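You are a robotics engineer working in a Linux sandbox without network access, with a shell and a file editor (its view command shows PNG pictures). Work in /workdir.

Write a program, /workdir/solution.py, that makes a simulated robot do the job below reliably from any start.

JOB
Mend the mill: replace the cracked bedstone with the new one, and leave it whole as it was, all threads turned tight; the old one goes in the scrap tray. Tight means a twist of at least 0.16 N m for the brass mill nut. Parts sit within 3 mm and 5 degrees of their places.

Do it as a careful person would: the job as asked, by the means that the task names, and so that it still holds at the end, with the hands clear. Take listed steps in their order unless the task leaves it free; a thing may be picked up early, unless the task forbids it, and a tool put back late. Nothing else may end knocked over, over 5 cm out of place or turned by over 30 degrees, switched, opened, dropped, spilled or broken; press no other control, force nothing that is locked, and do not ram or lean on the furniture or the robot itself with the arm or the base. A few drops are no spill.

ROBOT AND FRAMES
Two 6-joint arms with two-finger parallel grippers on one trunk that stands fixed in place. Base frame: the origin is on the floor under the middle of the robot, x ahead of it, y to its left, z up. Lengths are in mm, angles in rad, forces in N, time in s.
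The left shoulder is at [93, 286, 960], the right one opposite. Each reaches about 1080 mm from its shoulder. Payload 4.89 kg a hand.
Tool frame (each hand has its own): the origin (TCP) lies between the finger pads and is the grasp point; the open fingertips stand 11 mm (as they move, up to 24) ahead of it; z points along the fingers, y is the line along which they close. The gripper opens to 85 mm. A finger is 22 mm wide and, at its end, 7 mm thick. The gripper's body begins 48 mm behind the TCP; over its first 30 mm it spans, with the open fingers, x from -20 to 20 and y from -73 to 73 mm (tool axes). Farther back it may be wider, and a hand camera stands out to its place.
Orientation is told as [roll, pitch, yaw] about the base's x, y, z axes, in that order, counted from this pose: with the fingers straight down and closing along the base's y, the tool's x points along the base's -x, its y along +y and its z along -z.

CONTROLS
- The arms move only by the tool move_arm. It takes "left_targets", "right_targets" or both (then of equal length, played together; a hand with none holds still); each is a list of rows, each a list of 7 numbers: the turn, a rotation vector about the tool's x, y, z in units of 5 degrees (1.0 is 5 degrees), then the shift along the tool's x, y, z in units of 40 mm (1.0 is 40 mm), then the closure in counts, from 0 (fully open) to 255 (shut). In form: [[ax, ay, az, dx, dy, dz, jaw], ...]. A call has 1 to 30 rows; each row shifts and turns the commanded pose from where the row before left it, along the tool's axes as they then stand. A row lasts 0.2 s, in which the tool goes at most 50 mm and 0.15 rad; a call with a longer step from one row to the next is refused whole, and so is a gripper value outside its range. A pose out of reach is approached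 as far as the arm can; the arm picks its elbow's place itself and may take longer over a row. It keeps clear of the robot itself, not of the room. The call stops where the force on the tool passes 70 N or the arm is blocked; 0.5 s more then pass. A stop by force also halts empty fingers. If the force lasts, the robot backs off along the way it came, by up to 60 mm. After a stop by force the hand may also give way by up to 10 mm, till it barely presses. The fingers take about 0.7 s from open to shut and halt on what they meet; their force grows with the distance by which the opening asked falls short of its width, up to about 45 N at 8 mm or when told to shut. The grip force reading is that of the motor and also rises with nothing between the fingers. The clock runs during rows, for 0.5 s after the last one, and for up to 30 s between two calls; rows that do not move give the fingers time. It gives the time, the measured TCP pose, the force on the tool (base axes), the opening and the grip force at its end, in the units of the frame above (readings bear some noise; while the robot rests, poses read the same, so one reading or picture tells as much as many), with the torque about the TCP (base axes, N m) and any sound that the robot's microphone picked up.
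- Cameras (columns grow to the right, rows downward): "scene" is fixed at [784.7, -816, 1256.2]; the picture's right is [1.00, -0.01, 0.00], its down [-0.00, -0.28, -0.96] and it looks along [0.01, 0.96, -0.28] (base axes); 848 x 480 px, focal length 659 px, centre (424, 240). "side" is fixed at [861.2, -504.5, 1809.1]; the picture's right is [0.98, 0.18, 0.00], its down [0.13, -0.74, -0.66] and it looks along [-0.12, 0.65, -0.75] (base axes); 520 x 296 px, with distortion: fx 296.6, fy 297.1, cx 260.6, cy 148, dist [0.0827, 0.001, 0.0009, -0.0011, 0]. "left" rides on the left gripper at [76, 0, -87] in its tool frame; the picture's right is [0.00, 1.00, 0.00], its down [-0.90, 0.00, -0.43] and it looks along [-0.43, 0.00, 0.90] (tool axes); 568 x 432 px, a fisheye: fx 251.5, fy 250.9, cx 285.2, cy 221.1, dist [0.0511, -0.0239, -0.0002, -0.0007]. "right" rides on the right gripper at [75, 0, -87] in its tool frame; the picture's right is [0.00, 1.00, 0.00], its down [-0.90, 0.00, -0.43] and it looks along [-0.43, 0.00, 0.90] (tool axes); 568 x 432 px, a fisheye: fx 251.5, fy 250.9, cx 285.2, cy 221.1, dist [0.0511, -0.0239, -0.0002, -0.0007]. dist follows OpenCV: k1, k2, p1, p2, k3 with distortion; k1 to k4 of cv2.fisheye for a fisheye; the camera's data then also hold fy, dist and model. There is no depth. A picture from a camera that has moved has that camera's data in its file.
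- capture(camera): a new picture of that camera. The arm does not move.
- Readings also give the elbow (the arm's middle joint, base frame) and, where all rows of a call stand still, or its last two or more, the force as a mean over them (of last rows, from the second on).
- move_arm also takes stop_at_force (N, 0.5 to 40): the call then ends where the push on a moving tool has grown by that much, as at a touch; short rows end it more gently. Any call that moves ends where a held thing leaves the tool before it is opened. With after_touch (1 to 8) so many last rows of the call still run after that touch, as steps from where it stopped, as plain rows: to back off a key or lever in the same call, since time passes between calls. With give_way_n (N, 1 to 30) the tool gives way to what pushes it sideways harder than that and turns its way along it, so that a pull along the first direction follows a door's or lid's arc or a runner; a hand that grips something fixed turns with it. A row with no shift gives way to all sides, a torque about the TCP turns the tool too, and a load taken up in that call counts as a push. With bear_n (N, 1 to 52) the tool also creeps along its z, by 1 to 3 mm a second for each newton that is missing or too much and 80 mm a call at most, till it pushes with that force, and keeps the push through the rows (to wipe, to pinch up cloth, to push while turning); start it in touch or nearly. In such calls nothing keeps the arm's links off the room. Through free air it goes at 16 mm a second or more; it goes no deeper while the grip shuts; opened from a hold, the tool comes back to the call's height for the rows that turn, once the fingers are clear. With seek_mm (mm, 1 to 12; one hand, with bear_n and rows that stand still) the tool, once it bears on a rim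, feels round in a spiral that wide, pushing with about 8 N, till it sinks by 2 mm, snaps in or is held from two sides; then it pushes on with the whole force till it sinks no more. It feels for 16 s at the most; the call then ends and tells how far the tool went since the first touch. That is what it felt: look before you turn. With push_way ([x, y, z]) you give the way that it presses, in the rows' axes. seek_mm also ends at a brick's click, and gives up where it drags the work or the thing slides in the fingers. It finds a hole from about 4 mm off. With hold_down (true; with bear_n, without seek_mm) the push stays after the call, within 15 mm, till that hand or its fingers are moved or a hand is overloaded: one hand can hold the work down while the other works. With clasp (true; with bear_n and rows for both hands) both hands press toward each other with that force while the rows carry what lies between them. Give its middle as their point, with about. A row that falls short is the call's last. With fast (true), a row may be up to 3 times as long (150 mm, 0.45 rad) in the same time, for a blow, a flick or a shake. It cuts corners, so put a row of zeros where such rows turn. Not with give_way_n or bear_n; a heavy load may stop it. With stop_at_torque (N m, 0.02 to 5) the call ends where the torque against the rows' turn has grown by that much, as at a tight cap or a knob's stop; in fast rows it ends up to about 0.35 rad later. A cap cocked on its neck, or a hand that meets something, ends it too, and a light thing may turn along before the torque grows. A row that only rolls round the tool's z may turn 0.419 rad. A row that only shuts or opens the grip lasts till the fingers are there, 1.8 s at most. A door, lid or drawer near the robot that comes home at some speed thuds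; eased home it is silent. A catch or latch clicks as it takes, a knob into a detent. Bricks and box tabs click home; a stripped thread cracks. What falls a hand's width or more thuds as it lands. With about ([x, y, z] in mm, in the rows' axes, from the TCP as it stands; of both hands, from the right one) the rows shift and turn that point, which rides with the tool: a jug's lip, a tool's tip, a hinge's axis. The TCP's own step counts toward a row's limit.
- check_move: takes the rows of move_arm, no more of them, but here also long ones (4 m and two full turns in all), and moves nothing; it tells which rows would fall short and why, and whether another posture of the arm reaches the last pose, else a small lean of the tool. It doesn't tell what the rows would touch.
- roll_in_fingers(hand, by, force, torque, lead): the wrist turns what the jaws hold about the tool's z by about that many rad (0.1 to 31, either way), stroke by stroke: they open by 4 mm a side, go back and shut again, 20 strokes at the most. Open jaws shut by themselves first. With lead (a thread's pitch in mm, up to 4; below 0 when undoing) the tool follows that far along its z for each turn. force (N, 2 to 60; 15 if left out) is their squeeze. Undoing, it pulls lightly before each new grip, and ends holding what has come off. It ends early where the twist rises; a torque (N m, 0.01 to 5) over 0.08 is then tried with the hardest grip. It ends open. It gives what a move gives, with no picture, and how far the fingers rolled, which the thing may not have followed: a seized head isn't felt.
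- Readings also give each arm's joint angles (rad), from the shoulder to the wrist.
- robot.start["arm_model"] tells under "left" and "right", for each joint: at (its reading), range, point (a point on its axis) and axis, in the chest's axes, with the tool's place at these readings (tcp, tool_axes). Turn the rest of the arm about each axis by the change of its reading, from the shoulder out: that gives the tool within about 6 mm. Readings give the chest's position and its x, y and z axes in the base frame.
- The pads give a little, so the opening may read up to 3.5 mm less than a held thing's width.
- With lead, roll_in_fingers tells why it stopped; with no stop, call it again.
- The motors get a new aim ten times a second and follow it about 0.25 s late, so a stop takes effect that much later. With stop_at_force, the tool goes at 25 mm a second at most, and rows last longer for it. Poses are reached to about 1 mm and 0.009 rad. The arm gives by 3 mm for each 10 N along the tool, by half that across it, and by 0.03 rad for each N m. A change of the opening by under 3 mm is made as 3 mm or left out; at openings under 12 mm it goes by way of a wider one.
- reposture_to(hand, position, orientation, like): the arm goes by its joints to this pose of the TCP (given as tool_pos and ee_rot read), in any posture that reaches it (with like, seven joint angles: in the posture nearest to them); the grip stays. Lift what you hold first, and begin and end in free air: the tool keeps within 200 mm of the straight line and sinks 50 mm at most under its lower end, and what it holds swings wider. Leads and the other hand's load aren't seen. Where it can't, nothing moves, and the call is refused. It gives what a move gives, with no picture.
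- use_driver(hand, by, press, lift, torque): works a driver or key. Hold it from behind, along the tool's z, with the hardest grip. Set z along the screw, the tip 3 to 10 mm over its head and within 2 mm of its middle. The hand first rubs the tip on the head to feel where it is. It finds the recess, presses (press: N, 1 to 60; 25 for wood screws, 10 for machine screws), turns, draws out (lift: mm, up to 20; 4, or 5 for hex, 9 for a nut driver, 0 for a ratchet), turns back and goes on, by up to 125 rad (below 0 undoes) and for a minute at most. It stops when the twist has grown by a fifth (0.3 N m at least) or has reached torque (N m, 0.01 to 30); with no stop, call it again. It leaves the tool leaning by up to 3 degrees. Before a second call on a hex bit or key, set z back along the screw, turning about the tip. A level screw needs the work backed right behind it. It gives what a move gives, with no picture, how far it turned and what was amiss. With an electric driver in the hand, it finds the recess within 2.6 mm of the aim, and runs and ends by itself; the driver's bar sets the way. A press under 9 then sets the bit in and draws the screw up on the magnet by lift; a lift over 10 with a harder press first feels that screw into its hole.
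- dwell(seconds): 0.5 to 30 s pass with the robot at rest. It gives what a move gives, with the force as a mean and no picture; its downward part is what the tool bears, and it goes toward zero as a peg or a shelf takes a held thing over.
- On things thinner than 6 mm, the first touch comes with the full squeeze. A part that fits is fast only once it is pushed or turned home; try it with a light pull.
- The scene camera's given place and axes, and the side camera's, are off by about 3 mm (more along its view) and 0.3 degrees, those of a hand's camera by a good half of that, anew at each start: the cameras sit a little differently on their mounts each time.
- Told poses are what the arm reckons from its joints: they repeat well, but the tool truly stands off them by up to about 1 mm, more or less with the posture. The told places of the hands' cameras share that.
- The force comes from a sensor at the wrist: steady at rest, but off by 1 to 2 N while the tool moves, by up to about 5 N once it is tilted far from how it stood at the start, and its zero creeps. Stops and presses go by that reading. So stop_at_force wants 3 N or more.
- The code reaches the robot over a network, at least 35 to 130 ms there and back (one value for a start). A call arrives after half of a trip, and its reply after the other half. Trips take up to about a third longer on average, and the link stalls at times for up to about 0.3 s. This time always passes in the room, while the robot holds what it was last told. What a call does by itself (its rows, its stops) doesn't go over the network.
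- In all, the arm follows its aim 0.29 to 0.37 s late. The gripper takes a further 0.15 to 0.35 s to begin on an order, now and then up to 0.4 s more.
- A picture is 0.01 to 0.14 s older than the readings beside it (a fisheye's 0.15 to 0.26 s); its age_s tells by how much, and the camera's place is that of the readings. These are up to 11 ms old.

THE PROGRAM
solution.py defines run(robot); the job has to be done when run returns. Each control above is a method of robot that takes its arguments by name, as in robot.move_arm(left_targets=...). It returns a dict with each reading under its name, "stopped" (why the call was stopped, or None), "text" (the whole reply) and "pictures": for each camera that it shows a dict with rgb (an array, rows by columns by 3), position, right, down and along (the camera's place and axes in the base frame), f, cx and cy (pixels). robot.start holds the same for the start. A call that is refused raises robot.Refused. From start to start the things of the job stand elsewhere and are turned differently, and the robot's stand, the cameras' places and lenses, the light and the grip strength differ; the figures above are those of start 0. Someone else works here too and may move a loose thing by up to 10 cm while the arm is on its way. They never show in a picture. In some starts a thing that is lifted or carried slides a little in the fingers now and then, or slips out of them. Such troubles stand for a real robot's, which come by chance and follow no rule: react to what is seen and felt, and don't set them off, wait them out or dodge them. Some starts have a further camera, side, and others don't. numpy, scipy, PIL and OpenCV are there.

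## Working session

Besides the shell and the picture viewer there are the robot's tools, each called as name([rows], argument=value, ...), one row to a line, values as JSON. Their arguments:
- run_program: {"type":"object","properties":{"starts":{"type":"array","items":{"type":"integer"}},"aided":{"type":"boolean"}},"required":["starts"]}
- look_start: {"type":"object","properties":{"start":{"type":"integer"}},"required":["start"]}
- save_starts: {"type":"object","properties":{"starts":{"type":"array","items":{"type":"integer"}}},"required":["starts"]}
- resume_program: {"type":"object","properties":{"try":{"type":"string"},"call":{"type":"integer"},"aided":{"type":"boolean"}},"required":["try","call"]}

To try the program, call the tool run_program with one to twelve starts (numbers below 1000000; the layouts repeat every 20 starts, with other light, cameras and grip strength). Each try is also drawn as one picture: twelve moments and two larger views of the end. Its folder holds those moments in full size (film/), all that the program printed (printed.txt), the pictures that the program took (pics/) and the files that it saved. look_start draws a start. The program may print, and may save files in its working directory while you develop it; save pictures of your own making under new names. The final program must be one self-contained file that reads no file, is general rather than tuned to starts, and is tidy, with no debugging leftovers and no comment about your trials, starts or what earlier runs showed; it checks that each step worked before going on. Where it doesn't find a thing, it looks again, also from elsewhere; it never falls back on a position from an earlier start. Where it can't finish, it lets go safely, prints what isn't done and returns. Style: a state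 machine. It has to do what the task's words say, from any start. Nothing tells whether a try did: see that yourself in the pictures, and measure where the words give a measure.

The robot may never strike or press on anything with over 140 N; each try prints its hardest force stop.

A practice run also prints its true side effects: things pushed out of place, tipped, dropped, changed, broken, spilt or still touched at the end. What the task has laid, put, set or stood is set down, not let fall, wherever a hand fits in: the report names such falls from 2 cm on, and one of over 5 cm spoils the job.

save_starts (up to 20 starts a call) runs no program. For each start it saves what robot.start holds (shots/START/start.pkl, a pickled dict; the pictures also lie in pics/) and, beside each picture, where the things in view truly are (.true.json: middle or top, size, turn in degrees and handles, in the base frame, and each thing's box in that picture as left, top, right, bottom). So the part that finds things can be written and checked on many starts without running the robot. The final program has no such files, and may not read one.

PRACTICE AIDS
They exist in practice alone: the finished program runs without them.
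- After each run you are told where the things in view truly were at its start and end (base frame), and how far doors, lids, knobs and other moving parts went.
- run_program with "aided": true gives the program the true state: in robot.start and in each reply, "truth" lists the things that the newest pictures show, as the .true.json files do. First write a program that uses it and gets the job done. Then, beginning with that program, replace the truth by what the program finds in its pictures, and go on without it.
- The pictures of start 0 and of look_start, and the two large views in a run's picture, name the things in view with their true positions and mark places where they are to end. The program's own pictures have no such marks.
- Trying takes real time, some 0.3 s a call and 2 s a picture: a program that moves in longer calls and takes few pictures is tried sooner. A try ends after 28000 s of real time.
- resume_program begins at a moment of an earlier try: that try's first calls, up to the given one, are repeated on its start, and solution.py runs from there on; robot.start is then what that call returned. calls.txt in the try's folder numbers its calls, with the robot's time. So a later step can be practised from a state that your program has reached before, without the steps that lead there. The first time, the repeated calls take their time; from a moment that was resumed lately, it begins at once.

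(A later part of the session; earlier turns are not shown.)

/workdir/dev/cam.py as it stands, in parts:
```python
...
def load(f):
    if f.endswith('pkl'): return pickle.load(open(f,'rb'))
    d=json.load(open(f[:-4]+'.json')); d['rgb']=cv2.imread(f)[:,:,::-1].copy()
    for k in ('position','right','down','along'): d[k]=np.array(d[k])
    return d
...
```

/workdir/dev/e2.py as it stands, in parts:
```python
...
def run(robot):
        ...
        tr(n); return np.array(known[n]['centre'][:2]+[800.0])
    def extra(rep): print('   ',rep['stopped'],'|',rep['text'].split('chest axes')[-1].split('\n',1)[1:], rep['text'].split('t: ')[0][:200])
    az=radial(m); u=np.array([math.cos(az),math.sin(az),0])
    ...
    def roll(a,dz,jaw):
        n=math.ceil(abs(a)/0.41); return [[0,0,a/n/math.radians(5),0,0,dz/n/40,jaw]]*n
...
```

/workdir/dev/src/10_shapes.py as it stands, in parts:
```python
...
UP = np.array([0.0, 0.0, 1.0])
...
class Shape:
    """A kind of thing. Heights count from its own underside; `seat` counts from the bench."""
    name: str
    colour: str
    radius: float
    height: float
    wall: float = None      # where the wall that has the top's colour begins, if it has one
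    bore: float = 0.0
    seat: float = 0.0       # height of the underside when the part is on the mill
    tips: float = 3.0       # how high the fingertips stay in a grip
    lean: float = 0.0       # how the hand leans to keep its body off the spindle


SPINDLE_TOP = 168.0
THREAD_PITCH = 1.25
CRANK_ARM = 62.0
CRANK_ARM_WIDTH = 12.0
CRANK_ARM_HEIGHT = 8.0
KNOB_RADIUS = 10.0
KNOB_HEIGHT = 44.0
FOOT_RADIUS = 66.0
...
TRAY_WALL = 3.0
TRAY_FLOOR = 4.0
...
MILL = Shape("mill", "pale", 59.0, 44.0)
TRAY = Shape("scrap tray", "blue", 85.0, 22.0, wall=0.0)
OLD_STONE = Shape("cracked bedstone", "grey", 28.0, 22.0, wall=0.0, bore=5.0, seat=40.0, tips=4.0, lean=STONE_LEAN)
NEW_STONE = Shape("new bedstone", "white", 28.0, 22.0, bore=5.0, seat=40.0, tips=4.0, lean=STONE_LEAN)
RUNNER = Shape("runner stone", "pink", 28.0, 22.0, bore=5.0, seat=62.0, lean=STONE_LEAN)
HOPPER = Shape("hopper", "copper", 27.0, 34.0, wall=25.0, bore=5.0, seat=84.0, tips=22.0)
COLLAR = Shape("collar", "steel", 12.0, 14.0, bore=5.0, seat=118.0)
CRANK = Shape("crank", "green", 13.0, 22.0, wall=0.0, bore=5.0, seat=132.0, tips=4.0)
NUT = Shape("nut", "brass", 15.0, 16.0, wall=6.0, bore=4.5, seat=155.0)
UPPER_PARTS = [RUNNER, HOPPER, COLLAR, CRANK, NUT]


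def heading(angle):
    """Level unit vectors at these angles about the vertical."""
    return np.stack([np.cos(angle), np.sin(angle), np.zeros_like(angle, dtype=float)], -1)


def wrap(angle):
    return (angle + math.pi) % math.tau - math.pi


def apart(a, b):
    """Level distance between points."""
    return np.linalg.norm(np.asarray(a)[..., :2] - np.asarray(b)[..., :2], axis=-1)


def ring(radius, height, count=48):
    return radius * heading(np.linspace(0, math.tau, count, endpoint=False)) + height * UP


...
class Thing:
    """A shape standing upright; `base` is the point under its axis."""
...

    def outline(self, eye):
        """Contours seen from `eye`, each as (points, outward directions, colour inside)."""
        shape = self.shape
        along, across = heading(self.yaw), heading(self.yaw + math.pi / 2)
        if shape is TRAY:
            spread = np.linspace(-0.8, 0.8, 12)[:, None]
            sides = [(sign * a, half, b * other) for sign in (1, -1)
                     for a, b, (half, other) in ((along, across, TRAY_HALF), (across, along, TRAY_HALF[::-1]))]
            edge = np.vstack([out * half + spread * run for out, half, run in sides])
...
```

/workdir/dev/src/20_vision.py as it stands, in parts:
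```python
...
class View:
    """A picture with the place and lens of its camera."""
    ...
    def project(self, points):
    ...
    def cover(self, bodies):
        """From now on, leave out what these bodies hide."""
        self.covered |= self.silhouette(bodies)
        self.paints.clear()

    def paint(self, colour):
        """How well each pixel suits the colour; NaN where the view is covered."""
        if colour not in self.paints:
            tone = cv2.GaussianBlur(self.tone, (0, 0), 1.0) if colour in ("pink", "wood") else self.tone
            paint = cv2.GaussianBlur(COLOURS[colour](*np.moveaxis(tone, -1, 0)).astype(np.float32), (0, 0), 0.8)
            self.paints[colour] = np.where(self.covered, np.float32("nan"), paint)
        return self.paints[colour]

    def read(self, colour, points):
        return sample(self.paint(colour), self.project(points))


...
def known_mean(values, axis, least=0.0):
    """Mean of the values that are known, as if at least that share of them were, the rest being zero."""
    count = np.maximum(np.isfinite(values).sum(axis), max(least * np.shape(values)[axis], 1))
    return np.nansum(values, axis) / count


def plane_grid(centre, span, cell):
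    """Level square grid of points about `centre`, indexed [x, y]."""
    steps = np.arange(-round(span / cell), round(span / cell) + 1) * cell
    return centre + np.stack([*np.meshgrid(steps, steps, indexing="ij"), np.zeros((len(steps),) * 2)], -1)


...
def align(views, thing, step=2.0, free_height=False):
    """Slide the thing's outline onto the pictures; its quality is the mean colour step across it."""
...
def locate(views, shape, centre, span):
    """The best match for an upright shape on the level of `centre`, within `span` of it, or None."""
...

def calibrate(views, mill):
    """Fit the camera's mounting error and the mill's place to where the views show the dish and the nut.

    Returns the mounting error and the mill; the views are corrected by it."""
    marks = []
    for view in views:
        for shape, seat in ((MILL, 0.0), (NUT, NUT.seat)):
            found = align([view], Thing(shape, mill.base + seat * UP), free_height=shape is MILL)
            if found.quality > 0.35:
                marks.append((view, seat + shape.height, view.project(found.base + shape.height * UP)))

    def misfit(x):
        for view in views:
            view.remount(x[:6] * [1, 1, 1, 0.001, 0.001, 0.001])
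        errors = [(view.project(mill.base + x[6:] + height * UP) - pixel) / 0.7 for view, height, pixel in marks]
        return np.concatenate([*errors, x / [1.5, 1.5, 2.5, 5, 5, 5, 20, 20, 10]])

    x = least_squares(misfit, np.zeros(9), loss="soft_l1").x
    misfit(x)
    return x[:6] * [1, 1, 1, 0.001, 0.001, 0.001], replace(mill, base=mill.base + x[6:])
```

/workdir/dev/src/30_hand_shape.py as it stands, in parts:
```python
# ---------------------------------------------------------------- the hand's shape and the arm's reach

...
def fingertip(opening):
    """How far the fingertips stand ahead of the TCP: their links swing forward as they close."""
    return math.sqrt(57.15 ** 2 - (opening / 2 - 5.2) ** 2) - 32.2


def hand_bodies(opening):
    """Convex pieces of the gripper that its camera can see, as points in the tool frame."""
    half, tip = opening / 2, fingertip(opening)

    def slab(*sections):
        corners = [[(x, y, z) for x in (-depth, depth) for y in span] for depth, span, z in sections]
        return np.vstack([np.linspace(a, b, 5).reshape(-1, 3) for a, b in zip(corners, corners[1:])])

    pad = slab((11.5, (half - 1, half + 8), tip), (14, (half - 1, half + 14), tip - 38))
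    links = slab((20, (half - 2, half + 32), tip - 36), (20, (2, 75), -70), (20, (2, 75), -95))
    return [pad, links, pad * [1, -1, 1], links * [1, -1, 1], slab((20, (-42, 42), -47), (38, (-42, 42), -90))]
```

View /workdir/v/m.png

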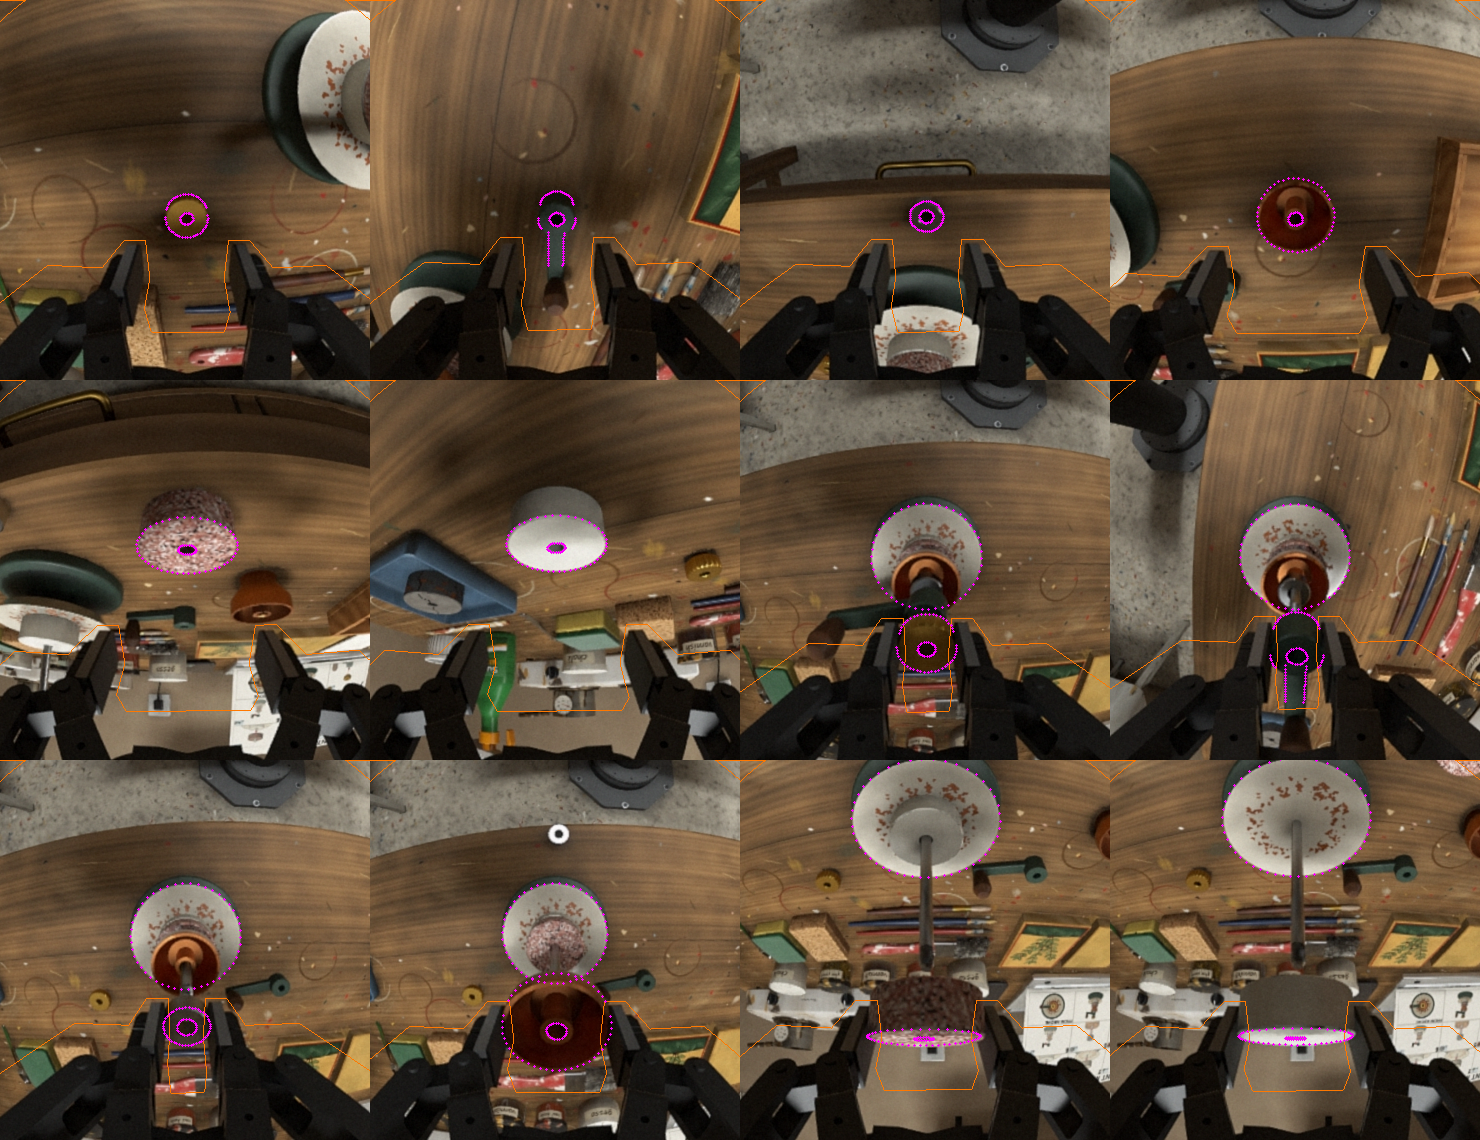

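```bash
cd /workdir/dev; python3 - <<'E'
import re
p='src/10_shapes.py'; s=open(p).read()
s=s.replace('''    tips: float = 3.0       # how high the fingertips stay in a grip
''','''    grip: float = 19.5      # height of the point between the finger pads in a grip
''')
s=s.replace(', tips=4.0, lean',', lean').replace('seat=84.0, tips=22.0','seat=84.0, grip=34.5').replace('seat=132.0, tips=4.0','seat=132.0, grip=20.5').replace('seat=62.0, lean','seat=62.0, grip=19.0, lean')
s=s.replace('TRAY = Shape("scrap tray", "blue", 85.0, 22.0, wall=0.0)','TRAY = Shape("scrap tray", "blue", 85.0, 22.0)')
s=s.replace('''UPPER_PARTS = [RUNNER, HOPPER, COLLAR, CRANK, NUT]
''','''WORN_STACK = [OLD_STONE, RUNNER, HOPPER, COLLAR, CRANK, NUT]
MENDED_STACK = [NEW_STONE, *WORN_STACK[1:]]
''')
s=s.replace('''    def outline(self, eye):''','''    def posts(self):
        """Upright cylinders that hold the thing, each as (base, radius, height)."""
        if self.shape is MILL:
            return [(self.base, FOOT_RADIUS, MILL.height), (self.base, SPINDLE_RADIUS, SPINDLE_TOP)]
        posts = [(self.base, self.shape.radius, self.shape.height)]
        if self.shape is CRANK:
            arm = CRANK_ARM * heading(self.yaw)
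            posts += [(self.base + arm * share, CRANK_ARM_WIDTH / 2 + 2, CRANK_ARM_HEIGHT) for share in (0.35, 0.6)]
            posts.append((self.base + arm, KNOB_RADIUS, KNOB_HEIGHT))
        return posts

    def bodies(self):
        """Convex pieces of the thing, each as points on it."""
        if self.shape is TRAY:
            rim = self.outline(self.base)[0][0]
            return [np.vstack([rim, rim - TRAY.height * UP])]
        return [base + np.vstack([ring(radius, 0.0, 16), ring(radius, height, 16)])
                for base, radius, height in self.posts()]

    def distance(self, points):
        """How far the points are from the thing and from the space under it; of the tray, from its walls."""
        if self.shape is TRAY:
            prisms = [(abs(self.gap(points)), self.base[2] + TRAY.height)]
        else:
            prisms = [(apart(points, base) - radius, base[2] + height) for base, radius, height in self.posts()]
        return np.min([np.hypot(np.maximum(gap, 0), np.maximum(points[..., 2] - top, 0)) for gap, top in prisms], 0)

    def outline(self, eye):''')
s=s.replace('SPINDLE_TOP = 168.0\n','SPINDLE_TOP = 168.0\nSPINDLE_RADIUS = 5.0\n')
open(p,'w').write(s)
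p='src/20_vision.py'; s=open(p).read()
s=s.replace('''def calibrate(views, mill):
    """Fit the camera's mounting error and the mill's place to where the views show the dish and the nut.
''','''def calibrate(views, mill, height_doubt):
    """Fit the camera's mounting error and the mill's place to where the views show the dish and the nut.
''').replace('[1.5, 1.5, 2.5, 5, 5, 5, 20, 20, 10]','[1.5, 1.5, 2.5, 5, 5, 5, 20, 20, height_doubt]')
open(p,'w').write(s)
E
rm src/30_hand_shape.py
cat > src/30_arm.py <<'E'
# ---------------------------------------------------------------- the hand's shape and the arm's reach

FULL_OPENING = 85.3
PADS_AHEAD = 8.0        # from the TCP to the middle of the pads when they hold a part
UPPER_ARM = 425.0
FOREARM = 392.0
WRIST_ASIDE = 134.0     # how far the wrist runs beside the plane of the arm's links
WRIST_LINK = 100.0
WRIST_BEHIND = 242.0    # from the wrist's centre to the TCP
ROLL_RANGE = 2.75       # how far the last joint is turned either way


def fingertip(opening):
    """How far the fingertips stand ahead of the TCP: their links swing forward as they close."""
    return math.sqrt(57.15 ** 2 - (opening / 2 - 5.2) ** 2) - 32.2


def hand_bodies(opening):
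    """Convex pieces of the gripper that its camera can see, as points in the tool frame."""
    half, tip = opening / 2, fingertip(opening)

    def slab(*sections):
        corners = [[(x, y, z) for x in (-depth, depth) for y in span] for depth, span, z in sections]
        return np.vstack([np.linspace(a, b, 5).reshape(-1, 3) for a, b in zip(corners, corners[1:])])

    pad = slab((11.5, (half - 1, half + 8), tip), (14, (half - 1, half + 14), tip - 38))
    links = slab((20, (half - 2, half + 32), tip - 36), (20, (2, 75), -70), (20, (2, 75), -95))
    return [pad, links, pad * [1, -1, 1], links * [1, -1, 1], slab((20, (-42, 42), -47), (38, (-42, 42), -90))]


def hand_balls(opening):
    """Balls that hold the gripper and its camera, as rows of (x, y, z, radius) in the tool frame."""
    half, tip = opening / 2, fingertip(opening)
    finger = np.array([(-6, half + 4, tip - 5, 7), (6, half + 4, tip - 5, 7), (0, half + 6, tip - 22, 13),
                       (0, half + 14, tip - 46, 20), (0, 48, -68, 26)])
    body = [(0, 0, -88, 42), (0, 0, -135, 42), (0, 0, -185, 42), (80, 0, -99, 26), (-42, 0, -99, 26)]
    return np.vstack([finger, finger * [1, -1, 1, 1], body])


@dataclass(frozen=True, eq=False)
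class Pose:
    """The TCP's place, the way that the hand faces, and how far its fingers lean that way.

    Place and azimuth may be arrays of many poses."""
    point: np.ndarray
    azimuth: float
    lean: float = 0.0

    @property
    def axes(self):
        ahead, cos, sin = heading(self.azimuth), math.cos(self.lean), math.sin(self.lean)
        return np.stack([-cos * ahead - sin * UP, np.cross(UP, ahead), sin * ahead - cos * UP], -1)

    def shifted(self, by):
        return replace(self, point=self.point + by)

    def at_height(self, height):
        return self.shifted((height - self.point[2]) * UP)

    def towards(self, other, share):
        mix = lambda a, b: a + share * (b - a)
        return Pose(mix(self.point, other.point), mix(self.azimuth, other.azimuth), mix(self.lean, other.lean))


def grasp_pose(shape, base, azimuth):
    """The pose in which the hand holds a part whose underside is at `base`."""
    pads = Pose(base + shape.grip * UP, azimuth, shape.lean)
    return pads.shifted(-PADS_AHEAD * pads.axes[..., 2])


def wide_for(shape):
    return 2 * shape.radius + 16


class Arm:
    """The geometry of one arm."""

    def __init__(self, name, start):
        self.name = name
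        self.side = 1 if name == "left" else -1
        self.root = start["chest position"] + np.array(start["arm_model"][name]["point"][0]) @ start["chest axes"]

    def radial(self, point):
        """The azimuth at which the hand faces straight along the arm at this point."""
        offset = point - self.root
        aside = np.arcsin(WRIST_ASIDE / np.maximum(apart(point, self.root), WRIST_ASIDE))
        return np.arctan2(offset[..., 1], offset[..., 0]) + self.side * aside

    def unwind(self, point, azimuth):
        """The same azimuth, counted so that the last joint gets there without passing its stop."""
        return self.radial(point) + wrap(azimuth - self.radial(point))

    def wrist(self, pose):
        """The wrist's centre, the end of the forearm, and the azimuth of the links' plane."""
        fingers = pose.axes[..., 2]
        centre = pose.point - WRIST_BEHIND * fingers
        plane = self.radial(centre)
        normal = heading(plane + math.pi / 2)
        link = np.cross(fingers, normal)
        link /= np.linalg.norm(link, axis=-1, keepdims=True)
        return centre, centre - WRIST_LINK * link + self.side * WRIST_ASIDE * normal, plane

    def slack(self, pose):
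        """How much farther the arm could stretch in this pose."""
        return UPPER_ARM + FOREARM - np.linalg.norm(self.wrist(pose)[1] - self.root, axis=-1)

    def within_reach(self, pose):
        """The pose, drawn toward the arm's root as far as it has to be."""
        while self.slack(pose) < 6:
            pose = pose.shifted(-4 * heading(self.wrist(pose)[2]))
        return pose

    def balls(self, pose, opening):
        """Centres and radii of balls that hold the hand, the wrist and the lower forearm."""
        hand = hand_balls(opening)
        centres = pose.point[..., None, :] + np.einsum("...ij,kj->...ki", pose.axes, hand[:, :3])
        centre, end, plane = self.wrist(pose)
        bend = end - self.side * WRIST_ASIDE * heading(plane + math.pi / 2)
        up_arm = self.root + 150 * UP - end
        up_arm /= np.linalg.norm(up_arm, axis=-1, keepdims=True)
        links = [centre, (centre + bend) / 2, *np.linspace(bend, end, 4), *np.linspace(end, end + 180 * up_arm, 4)[1:]]
        return np.concatenate([centres, np.stack(links, -2)], -2), np.r_[hand[:, 3], [48.0] * len(links)]


E
cat > src/40_bench.py <<'E'
# ---------------------------------------------------------------- the bench, and choosing grips and places

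MAP_SPAN = 560.0
MAP_CELL = 4.0
HOVER = 70.0            # how far over a grip on the bench the hand stops to look
TRAVEL = 240.0          # height of the TCP over the bench at which hand and part clear the mill


class Bench:
    """What is known of the bench: where its wood is clear, and where the things of the job stand."""

    def __init__(self, views, things):
        self.things = {thing.shape: thing for thing in things}
        self.stack = list(WORN_STACK)
        self.grid = plane_grid(self.mill.base, MAP_SPAN, MAP_CELL)
        for view in views:
            view.cover([body for thing in things for body in thing.bodies()])
        votes = np.array([view.read("wood", self.grid) for view in views])
        seen = np.isfinite(votes).any(0)
        wood = ndimage.median_filter(known_mean(votes, 0), 3) > 0.6
        flecks, count = ndimage.label(seen & ~wood)
        wood |= (flecks > 0) & (np.bincount(flecks.ravel(), minlength=count + 1)[flecks] < 12)
        taken = np.min([thing.gap(self.grid) for thing in things], 0) < 16
        patches, _ = ndimage.label(ndimage.binary_opening(wood | taken, iterations=3))
        clear = patches == patches[len(patches) // 2, len(patches) // 2]
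        self.front, self.inward = self.front_edge(self.grid[clear])
        on_top = (self.grid - self.front) @ self.inward > 3 * MAP_CELL
        self.clear_radius = ndimage.distance_transform_edt(np.pad(clear, 1))[1:-1, 1:-1] * MAP_CELL
        clutter = seen & on_top & ~wood & ~taken
        self.clutter_gap = MAP_CELL * ndimage.distance_transform_edt(~clutter)
        self.clutter_top = self.level + np.minimum(40 + MAP_CELL * ndimage.distance_transform_edt(clutter), 100)

    @staticmethod
    def front_edge(points):
        """A point on the longest side of the clear wood that faces the robot, and the way in from there."""
        hull = points[cv2.convexHull(np.float32(points[:, :2]), returnPoints=False).ravel()]
        hull = hull[cv2.convexHull(cv2.approxPolyDP(np.float32(hull[:, :2]), 8, True), returnPoints=False).ravel() * 0
                    ] if False else hull
        corners = cv2.approxPolyDP(np.float32(hull[:, :2]), 8, True)[:, 0]
        corners = np.c_[corners, np.zeros(len(corners))]
        inward = np.cross(UP, np.roll(corners, -1, 0) - corners)
        inward *= np.sign(np.sum(inward * (corners.mean(0) - corners), 1, keepdims=True))
        length = np.linalg.norm(inward, axis=1)
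        best = np.argmax(length * (np.sum(inward * corners, 1) > 0))
        return corners[best], inward[best] / length[best]

    @property
    def mill(self):
        return self.things[MILL]

    @property
    def level(self):
        return self.mill.base[2]

    def note(self, thing):
        """Take in where a thing stands now; what is on the mill or in the tray goes along with it."""
        riders = {MILL: self.stack, TRAY: [OLD_STONE] * self.scrapped()}.get(thing.shape, [])
        for shape in riders:
            rider = self.things[shape]
            self.things[shape] = replace(rider, base=rider.base + thing.base - self.things[thing.shape].base)
        self.things[thing.shape] = thing

    def scrapped(self):
        stone = self.things.get(OLD_STONE)
        return stone is not None and bool(self.things[TRAY].gap(stone.base) < -OLD_STONE.radius + 4)

    def seat(self, shape):
        return self.mill.base + shape.seat * UP

    def lookup(self, table, points):
        index = np.clip(np.rint((points - self.grid[0, 0]) / MAP_CELL).astype(int), 0, len(table) - 1)
        return table[index[..., 0], index[..., 1]]

    def strain(self, arm, shape, base, azimuth):
        """How awkward it is to hold a part that stands at `base`; infinite where it can't be done."""
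        pose = grasp_pose(shape, base, azimuth)
        centres, radii = arm.balls(pose, wide_for(shape))
        on_mill = bool(np.all(apart(base, self.mill.base) < 1))
        others = [thing for kind, thing in self.things.items()
                  if kind is not shape and not (on_mill and kind in (MILL, *self.stack))]
        room = np.min([thing.distance(centres) - radii for thing in others], (0, -1))
        over = np.maximum(centres[..., 2] - self.lookup(self.clutter_top, centres), 0)
        clutter_room = np.min(np.hypot(self.lookup(self.clutter_gap, centres), over) - radii, -1)
        rise = SPINDLE_TOP + 15 - shape.seat if on_mill else HOVER
        slack = np.minimum(arm.slack(pose), arm.slack(pose.shifted(rise * UP)))
        twist = abs(wrap(azimuth - arm.radial(base)))
        short = lambda value, wanted, scale: (np.maximum(wanted - value, 0) / scale) ** 2
        cost = ((twist * (2.0 if shape.lean else 0.7)) ** 2 + short(slack, 40, 18)
                + short(room, 30, 11) + short(clutter_room, 20, 11))
        return np.where((slack > 4) & (room > 3) & (twist < (1.3 if shape.lean else ROLL_RANGE)), cost, np.inf)

    def best_hold(self, arm, shape, bases, azimuths=None, extra=0.0):
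        """Of these places and azimuths, the least awkward pair, as (strain, base, azimuth)."""
        bases = np.reshape(bases, (-1, 1, 3))
        if azimuths is None:
            azimuths = arm.radial(bases) + np.linspace(-1.5, 1.5, 21)
        azimuths = arm.unwind(bases, np.asarray(azimuths) + np.zeros((len(bases), 1)))
        cost = self.strain(arm, shape, bases, azimuths) + extra
        row, column = np.unravel_index(np.argmin(cost), cost.shape)
        return float(cost[row, column]), bases[row, 0], float(azimuths[row, column])

    def pick_hold(self, arm, shape):
        """How to take a part from where it stands; the crank's arm has to run between the fingers."""
        thing = self.things[shape]
        azimuths = thing.yaw + np.array([0, math.pi]) if shape is CRANK else None
        return self.best_hold(arm, shape, thing.base, azimuths)

    def tray_hold(self, arm):
        """Where in the tray, and how, to lay the cracked stone."""
        tray = self.things[TRAY]
        bases = plane_grid(tray.base + TRAY_FLOOR * UP, 32, 4.0).reshape(-1, 3)
        bases = bases[tray.gap(bases) < -OLD_STONE.radius - TRAY_WALL - 6]
        return self.best_hold(arm, OLD_STONE, bases, extra=(apart(bases, tray.base)[:, None] / 16) ** 2)

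    def parking_hold(self, arm, shape, turn, reserved, next_arm=None):
        """Where on clear wood, and how, to stand a part whose yaw is `turn` past the hand's azimuth.

        It keeps away from the `reserved` balls, and within reach of the arm that is to take it next."""
        bases = self.grid[::3, ::3][self.clear_radius[::3, ::3] > shape.radius + 22]
        bases = bases[apart(bases, self.mill.base) < 400]
        azimuths = arm.radial(bases)[:, None] + np.linspace(-1.2, 1.2, 9)
        spare, gaps = [], []
        for offset, radius, height in Thing(shape, np.zeros(3)).posts():
            points = bases[:, None] + offset[0] * heading(azimuths + turn)
            spare.append(self.lookup(self.clear_radius, points) - radius)
            gaps += [thing.distance(points) - radius for thing in self.things.values()]
            gaps.append(self.things[TRAY].gap(points) - radius)
            gaps += [np.hypot(apart(points, centre), max(centre[2] - self.level - height, 0)) - size - radius + 15
                     for centre, size in reserved]
        spare, gap = np.min(spare, 0), np.min(gaps, 0)
        cost = ((np.maximum(60 - spare, 0) / 22) ** 2 + (np.maximum(65 - gap, 0) / 22) ** 2
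                + (apart(bases, self.mill.base)[:, None] / 220) ** 2)
        if next_arm:
            cost += self.strain(next_arm, shape, bases, next_arm.radial(bases))[:, None]
        return self.best_hold(arm, shape, bases, azimuths, np.where((spare > 15) & (gap > 20), cost, np.inf))


E
python3 - <<'E'
p='/workdir/dev/src/40_bench.py'; s=open(p).read()
a=s.index("        hull = points[cv2.convexHull"); b=s.index("        corners = np.c_[corners")
s=s[:a]+"        corners = cv2.approxPolyDP(cv2.convexHull(np.float32(points[:, :2])), 8, True)[:, 0]\n"+s[b:]
open(p,'w').write(s)
E
cat > vt.py <<'E'
import sys,glob,time,pickle,json; sys.path.insert(0,'/workdir/dev')
from cam import load
exec(''.join(open(f).read() for f in sorted(glob.glob('/workdir/dev/src/[1-6]*.py'))))
np.set_printoptions(precision=1,suppress=True,linewidth=200)
TD=np.diag([-1.0,1,-1])
def mkview(c,st=None,h=None):
    v=View(c); st=st or c.get('state')
    if c.get('model')=='fisheye':
        if h is None: h=min(('left','right'),key=lambda h:np.linalg.norm(c['position']-np.array(st[h+'_tool_pos'])))
        p=np.array(st[h+'_tool_pos']); R=Rotation.from_euler('xyz',st[h+'_ee_rot']).as_matrix()@TD
        v.cover([p+b@R.T for b in hand_bodies(max(0,st[h+'_opening']))]); v.p,v.R,v.opening=p,R,st[h+'_opening']
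    return v
def truth(c): return {t['name']:t for t in c['truth']}
def base(t): return np.array(t['centre'][:2]+[t['foot_top_z'][0]],float)
def draw(v,things,sc=1):
    im=cv2.resize(np.ascontiguousarray(v.picture['rgb'][:,:,::-1]),None,fx=sc,fy=sc,interpolation=cv2.INTER_CUBIC)
    for t in things:
        if t is None: continue
        for P,_,_ in t.outline(v.eye):
            for u in v.project(P): cv2.circle(im,tuple(((u+.5)*sc-.5).round().astype(int).tolist()),1,(255,0,255),-1)
    return im
E
cat > t4.py <<'E'
from vt import *
ims=[]
for r in sorted(glob.glob('/workdir/runs/004_*')):
    st=pickle.load(open(r+'/start.pkl','rb'))
    cs=[load(f'{r}/{n}.pkl') for n in 'ACDE']; vs=[mkview(c) for c in cs]; th={}
    for c in cs: th.update(truth(c))
    m=base(th['green mill']); y=np.radians(th['green crank']['yaw'])
    tray=Thing(TRAY,np.array(th['scrap']['top'][:2]+[800.]),np.radians(th['scrap']['yaw']))
    tf=locate(vs,TRAY,m,600)
    things=[Thing(MILL,m),tray,Thing(NEW_STONE,base(th['bedstone']))]+[Thing(s,m+s.seat*UP,y) for s in WORN_STACK]
    t0=time.time(); B=Bench(vs,things); arms=[Arm(n,st) for n in ('left','right')]
    if m[1]<0: arms=arms[::-1]
    im=np.uint8(np.dstack([np.clip(B.clear_radius*3,0,200)+40*(B.clear_radius>0)]*2+[np.clip(B.clear_radius*3,0,200)+150*(B.clutter_gap==0)]))
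    im=cv2.resize(np.ascontiguousarray(im.transpose(1,0,2)),None,fx=2,fy=2,interpolation=cv2.INTER_NEAREST)
    px=lambda p: tuple(((p[:2]-B.grid[0,0,:2])/2).round().astype(int).tolist())
    def show(arm,sh,b,az,col):
        c,rr=arm.balls(grasp_pose(sh,b,az),wide_for(sh))
        for ci,ri in zip(c,rr):
            if ci[2]-ri<(975 if sh.lean else 850): cv2.circle(im,px(ci),int(ri/2),col,1)
        return [(ci,ri) for ci,ri in zip(c,rr)]
    cv2.line(im,px(B.front-np.cross(UP,B.inward)*2000),px(B.front+np.cross(UP,B.inward)*2000),(0,255,0),1)
    o=[r[-2:],'tray err',(tf.base-tray.base)[:2],'%.2f'%tf.quality]
    res=[]
    tr=[(B.tray_hold(a),B.pick_hold(a,OLD_STONE)[0]) for a in arms]; k=int(np.argmin([t[0][0]+t[1]+2*i for i,t in enumerate(tr)]))
    o+=['tray',['%.1f+%.1f'%(t[0][0],t[1]) for t in tr]]; res+=show(arms[k],OLD_STONE,*tr[k][0][1:],(255,120,0))
    ns=[B.pick_hold(a,NEW_STONE) for a in arms]; k=int(np.argmin([t[0]+2*i for i,t in enumerate(ns)])); o+=['new',['%.1f'%t[0] for t in ns]]; res+=show(arms[k],NEW_STONE,*ns[k][1:],(0,255,255))
    for sh in WORN_STACK[:0:-1]:
        c,b,az=B.pick_hold(arms[0],sh); turn=B.things[sh].yaw-az; B.stack.pop(); del B.things[sh]
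        c2,b2,az2=B.parking_hold(arms[0],sh,turn,res); B.note(Thing(sh,b2,az2+turn)); o.append('%s %.1f/%.1f'%(sh.name[:3],c,c2))
        if sh is RUNNER: show(arms[0],sh,b2,az2,(255,0,255))
    for t in B.things.values():
        if t.shape is TRAY: cv2.polylines(im,[cv2.convexHull(np.array([px(p) for p in t.bodies()[0]]))],True,(255,0,0),2); continue
        for b,rr,h in t.posts(): cv2.circle(im,px(b),int(rr/2),(0,130,0),-1)
    print(*o,'%.1fs'%(time.time()-t0)); ims.append(im[60:-60,60:-60][::-1])
cv2.imwrite('/workdir/v/m.png',np.vstack([np.hstack(ims[i:i+4]) for i in range(0,12,4)]))
E
python3 t4.py
```

```text
21 tray err [-7.   8.5] 0.48 tray ['5.7+0.1', '3.9+0.0'] new ['inf', '13.8'] nut 0.0/0.5 cra 0.1/1.1 col 0.0/1.2 hop 0.0/1.4 run 0.0/2.1 0.7s
24 tray err [-7.   5.9] 0.60 tray ['7.7+0.0', '2.8+0.0'] new ['5.2', 'inf'] nut 0.0/0.4 cra 0.6/0.6 col 0.0/0.5 hop 0.0/2.3 run 0.0/3.6 0.7s
29 tray err [-11.8   9. ] 0.61 tray ['10.3+0.0', 'inf+1.9'] new ['2.1', '5.1'] nut 0.0/0.4 cra 0.8/1.0 col 0.0/1.0 hop 0.0/2.9 run 0.0/8.3 0.5s
30 tray err [-3.5  1.9] 0.68 tray ['4.9+0.0', '4.9+1.1'] new ['0.5', '0.0'] nut 0.0/0.4 cra 0.6/1.2 col 0.0/1.1 hop 0.0/3.2 run 0.0/4.7 0.6s
31 tray err [-11.7   8.8] 0.66 tray ['inf+0.0', '4.5+0.0'] new ['8.9', '0.0'] nut 0.0/0.4 cra 0.0/1.1 col 0.0/1.1 hop 0.0/3.0 run 0.0/5.0 0.6s
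32 tray err [-2.  8.] 0.66 tray ['3.5+0.0', 'inf+0.0'] new ['0.5', 'inf'] nut 0.0/0.4 cra 0.8/0.7 col 0.0/0.5 hop 0.0/3.3 run 0.0/7.2 0.5s
33 tray err [-11.3  13.5] 0.60 tray ['3.1+0.0', '7.7+1.0'] new ['3.5', '0.4'] nut 0.0/0.4 cra 0.1/1.1 col 0.0/1.1 hop 0.0/2.4 run 0.0/5.3 0.6s
35 tray err [-4.5  5.2] 0.68 tray ['6.1+0.0', '4.7+0.0'] new ['0.0', '0.0'] nut 0.0/0.4 cra 0.1/1.2 col 0.0/0.4 hop 0.0/1.4 run 0.0/6.9 0.6s
36 tray err [-9.5  9.7] 0.68 tray ['inf+0.0', '3.6+0.0'] new ['0.8', '0.0'] nut 0.0/0.4 cra 0.6/1.3 col 0.0/0.8 hop 0.0/5.3 run 0.0/11.5 0.6s
37 tray err [-4.5  7.7] 0.60 tray ['3.6+0.0', 'inf+0.0'] new ['1.5', 'inf'] nut 0.0/0.5 cra 0.9/1.2 col 0.0/1.1 hop 0.0/2.7 run 0.0/4.3 0.7s
38 tray err [-0.1 11.1] 0.58 tray ['3.3+0.0', 'inf+0.0'] new ['0.0', '1.3'] nut 0.0/0.5 cra 0.3/1.4 col 0.0/0.5 hop 0.0/3.8 run 0.0/4.5 0.5s
39 tray err [-6.3  8.7] 0.77 tray ['6.5+0.0', '3.9+0.0'] new ['1.1', '0.0'] nut 0.0/0.4 cra 1.1/0.8 col 0.0/0.9 hop 0.0/1.5 run 0.0/6.7 0.6s
```

View /workdir/v/m.png

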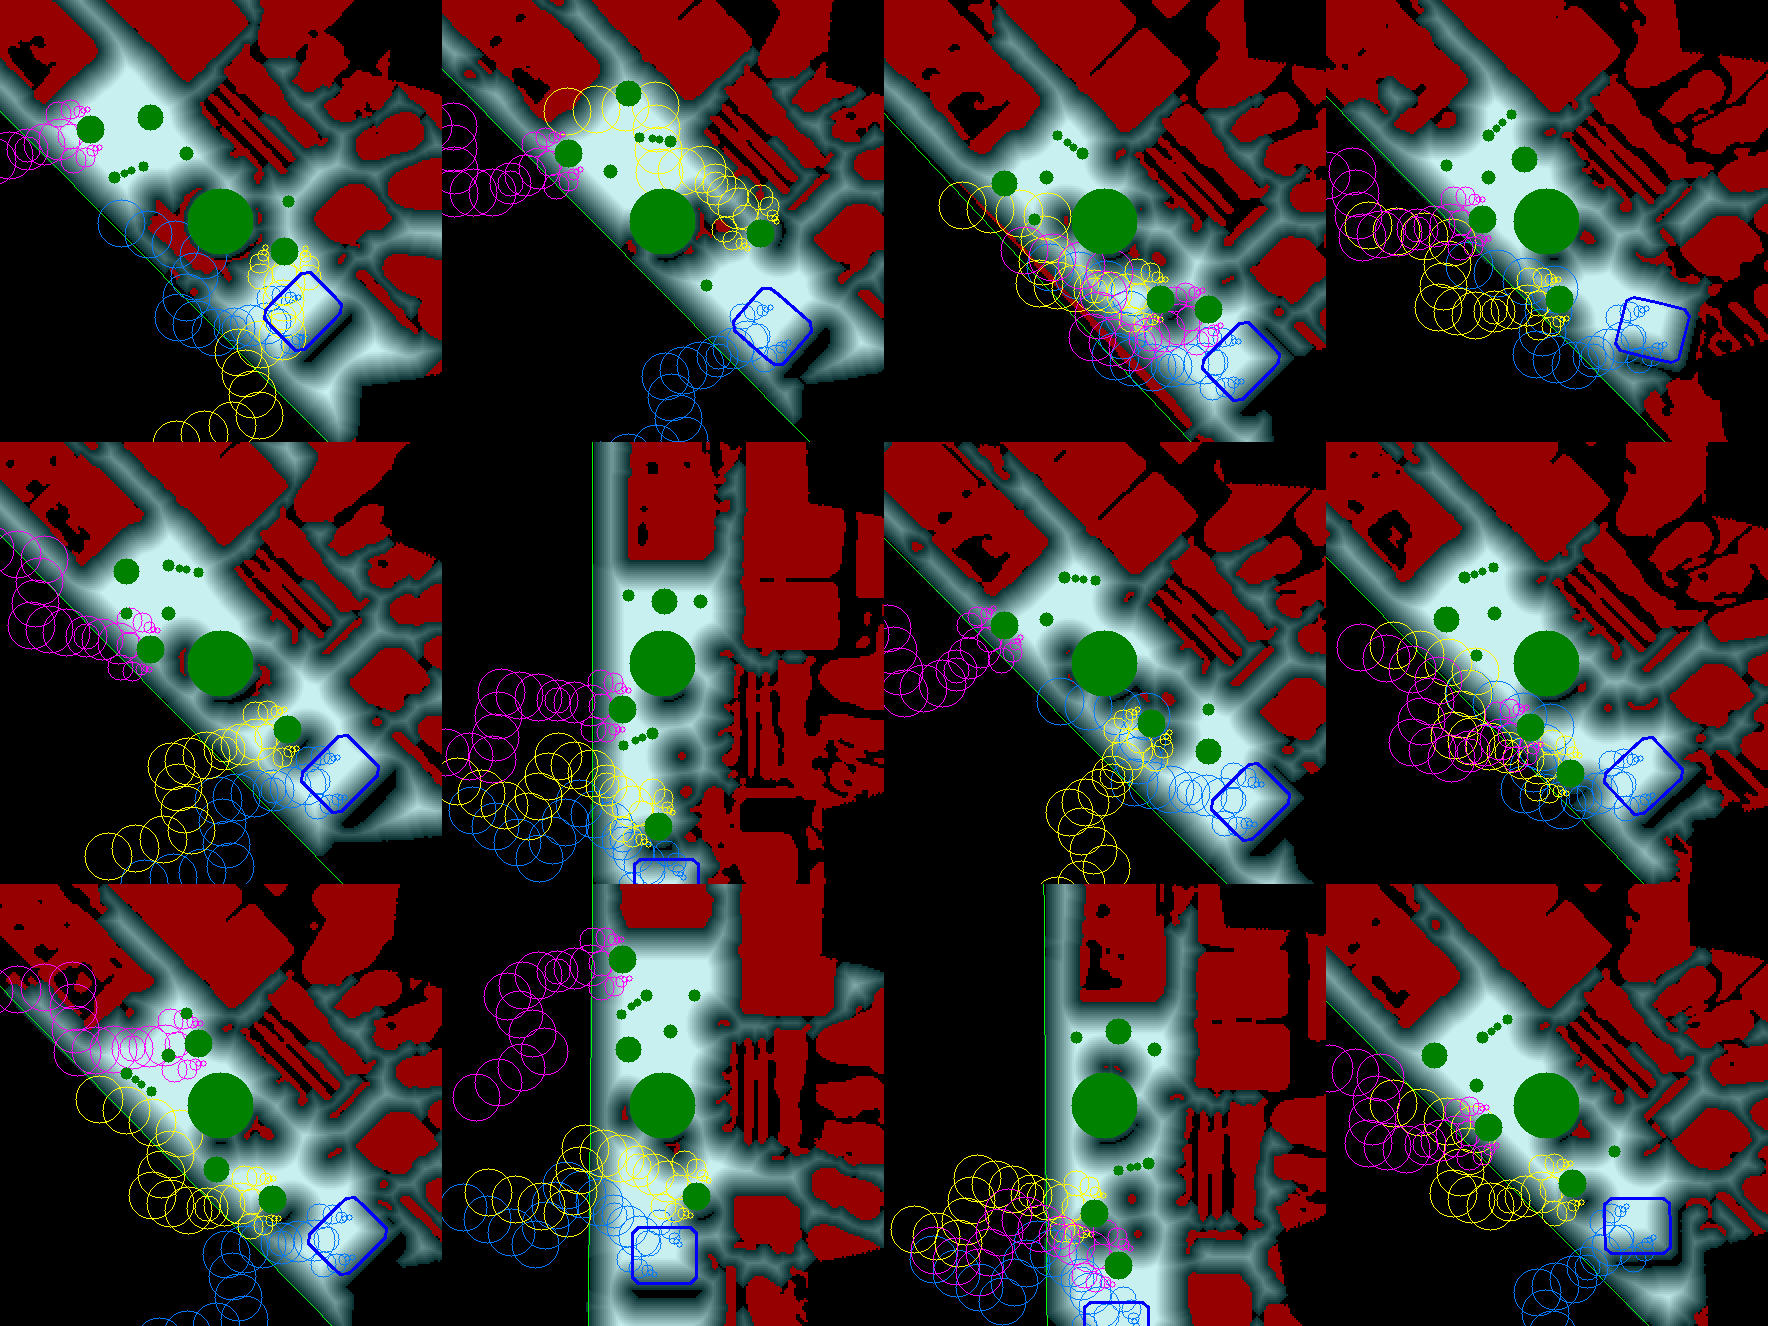

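```bash
cd /workdir/dev; cat > t5.py <<'E'
from vt import *
ims=[]
for r in sorted(glob.glob('/workdir/runs/004_*'))[:12:2]:
  for n in 'AE':
    c=load(f'{r}/{n}.pkl'); v=mkview(c); th=truth(c)
    if 'scrap' not in th: continue
    tray=Thing(TRAY,np.array(th['scrap']['top'][:2]+[800.]),np.radians(th['scrap']['yaw']))
    u=v.project(tray.base).round().astype(int); u=np.clip(u,50,[518,382])
    im=draw(v,[tray],3); p=cv2.resize(np.uint8(np.nan_to_num(v.paint('blue'))*255),None,fx=3,fy=3)
    cr=lambda i:i[(u[1]-50)*3:(u[1]+50)*3,(u[0]-50)*3:(u[0]+50)*3]
    ims.append(np.vstack([cr(im),cr(np.dstack([p]*3))]))
cv2.imwrite('/workdir/v/m.png',np.hstack(ims[:6]))
E
python3 t5.py
```

```text
(no output)
```

View /workdir/v/m.png

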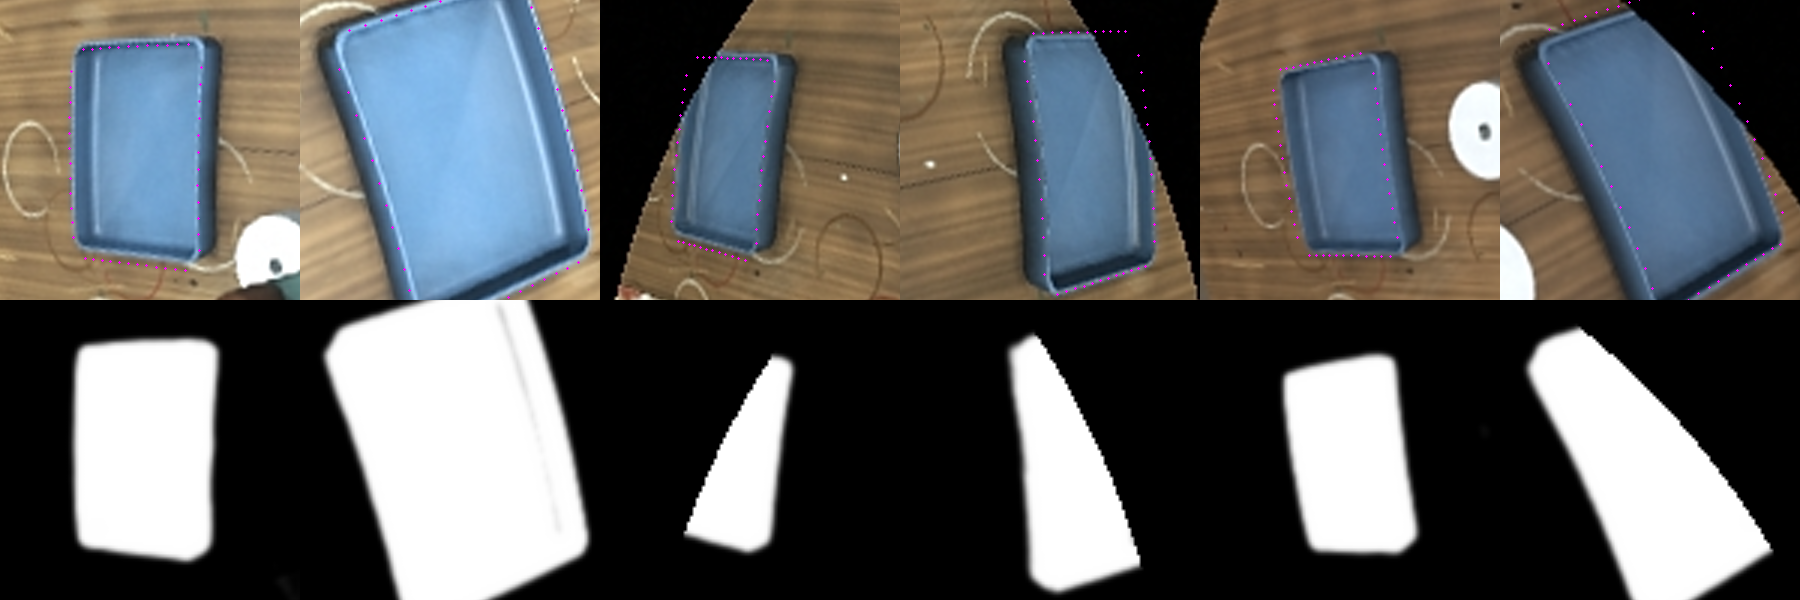

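```bash
cd /workdir/dev; cat > t5.py <<'E'
from vt import *
D=[]
for r in sorted(glob.glob('/workdir/runs/004_*')):
    cs=[load(f'{r}/{n}.pkl') for n in 'ABCDE']; vs=[mkview(c) for c in cs]; th={}
    for c in cs: th.update(truth(c))
    m=base(th['green mill']); calibrate(vs,Thing(MILL,m),0.3); D.append((vs,th,m))
def setf(sh,**k):
    for a,b in k.items(): object.__setattr__(sh,a,b)
for half in ((65,55),(64,54)):
 for h in (18,20,22):
  for w in (0,4,8):
    TRAY_HALF[:]=half; setf(TRAY,height=h,wall=w); E=[];Q=[]
    for vs,th,m in D:
        t=Thing(TRAY,np.array(th['scrap']['top'][:2]+[800.]),np.radians(th['scrap']['yaw'])); f=align([vs[i] for i in (0,2,3,4)],t,step=3)
        u=(t.base-m)/apart(t.base,m); E.append((f.base-t.base)@u); Q.append(f.quality)
    print(half,h,w,'%.1f %.1f q%.2f'%(np.mean(E),np.std(E),np.mean(Q)),end=' | ')
  print()
for rad in (58,59,60):
  for h in (42,43,44,45,46):
    setf(MILL,radius=rad,height=h); E=[];Q=[];Z=[]
    for vs,th,m in D:
        _,mm=calibrate(vs,Thing(MILL,m),0.3)
        fs=[align([v],mm) for v in vs]; E.append([apart(f.base,mm.base) for f in fs]+[apart(mm.base,m)]); Q.append(np.mean([f.quality for f in fs])); Z.append(_[:3])
    print(rad,h,np.sqrt(np.mean(np.square(E),0)),'q%.3f'%np.mean(Q),'mount',np.mean(Z,0),np.std(Z,0))
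E
python3 t5.py
```

```text
(65, 55) 18 0 6.0 2.7 q0.71 | (65, 55) 18 4 3.1 1.9 q0.78 | (65, 55) 18 8 0.4 2.0 q0.82 | 
(65, 55) 20 0 5.9 3.2 q0.66 | (65, 55) 20 4 2.7 2.1 q0.72 | (65, 55) 20 8 -0.2 1.8 q0.78 | 
(65, 55) 22 0 4.7 3.5 q0.60 | (65, 55) 22 4 2.3 2.7 q0.65 | (65, 55) 22 8 -0.6 1.8 q0.72 | 
(64, 54) 18 0 5.3 2.3 q0.77 | (64, 54) 18 4 2.5 2.1 q0.82 | (64, 54) 18 8 -0.1 2.1 q0.84 | 
(64, 54) 20 0 5.0 2.7 q0.73 | (64, 54) 20 4 2.0 2.0 q0.80 | (64, 54) 20 8 -0.8 1.9 q0.84 | 
(64, 54) 22 0 5.0 3.4 q0.67 | (64, 54) 22 4 1.6 2.1 q0.74 | (64, 54) 22 8 -1.3 1.8 q0.80 | 
58 42 [1.4 1.1 2.4 1.9 1.  1.1] q0.484 mount [-0.2  0.8 -0.6] [0.9 1.1 1.9]
58 43 [1.4 0.8 2.2 1.9 0.9 1.1] q0.514 mount [-0.2  0.7 -0.6] [0.9 1.1 2. ]
58 44 [1.5 0.7 2.  2.  0.9 1.1] q0.542 mount [-0.2  0.7 -0.5] [0.9 1.2 2. ]
58 45 [1.6 0.6 1.7 2.1 0.9 1.1] q0.566 mount [-0.2  0.7 -0.3] [0.9 1.2 2. ]
58 46 [1.6 0.5 1.5 2.2 0.9 1.1] q0.584 mount [-0.2  0.6 -0.1] [0.9 1.3 2. ]
59 42 [0.8 1.7 1.8 1.  0.9 1.1] q0.599 mount [-0.2  0.8 -0.6] [0.9 1.1 1.9]
59 43 [0.8 1.4 1.8 1.1 0.9 1.1] q0.608 mount [-0.2  0.7 -0.6] [0.9 1.2 2. ]
59 44 [0.9 1.2 1.7 1.2 0.9 1.1] q0.611 mount [-0.2  0.7 -0.5] [0.9 1.2 2. ]
59 45 [1.  1.1 1.6 1.3 0.8 1.1] q0.605 mount [-0.2  0.7 -0.3] [0.9 1.2 2. ]
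59 46 [1.1 1.1 1.4 1.5 0.8 1.1] q0.592 mount [-0.2  0.6 -0. ] [0.9 1.3 2. ]
60 42 [0.9 2.5 2.  0.5 1.5 1.1] q0.605 mount [-0.2  0.8 -0.6] [0.9 1.1 2. ]
60 43 [0.9 2.4 1.9 0.6 1.4 1.1] q0.586 mount [-0.2  0.8 -0.6] [0.9 1.1 2. ]
60 44 [0.8 2.4 1.9 0.7 1.4 1.1] q0.564 mount [-0.2  0.7 -0.4] [0.9 1.2 2. ]
60 45 [0.7 2.4 1.8 0.9 1.4 1.1] q0.541 mount [-0.2  0.7 -0.3] [0.9 1.2 2. ]
60 46 [0.8 2.5 1.8 1.1 1.6 1.1] q0.518 mount [-0.2  0.6 -0.1] [0.9 1.3 2. ]
```

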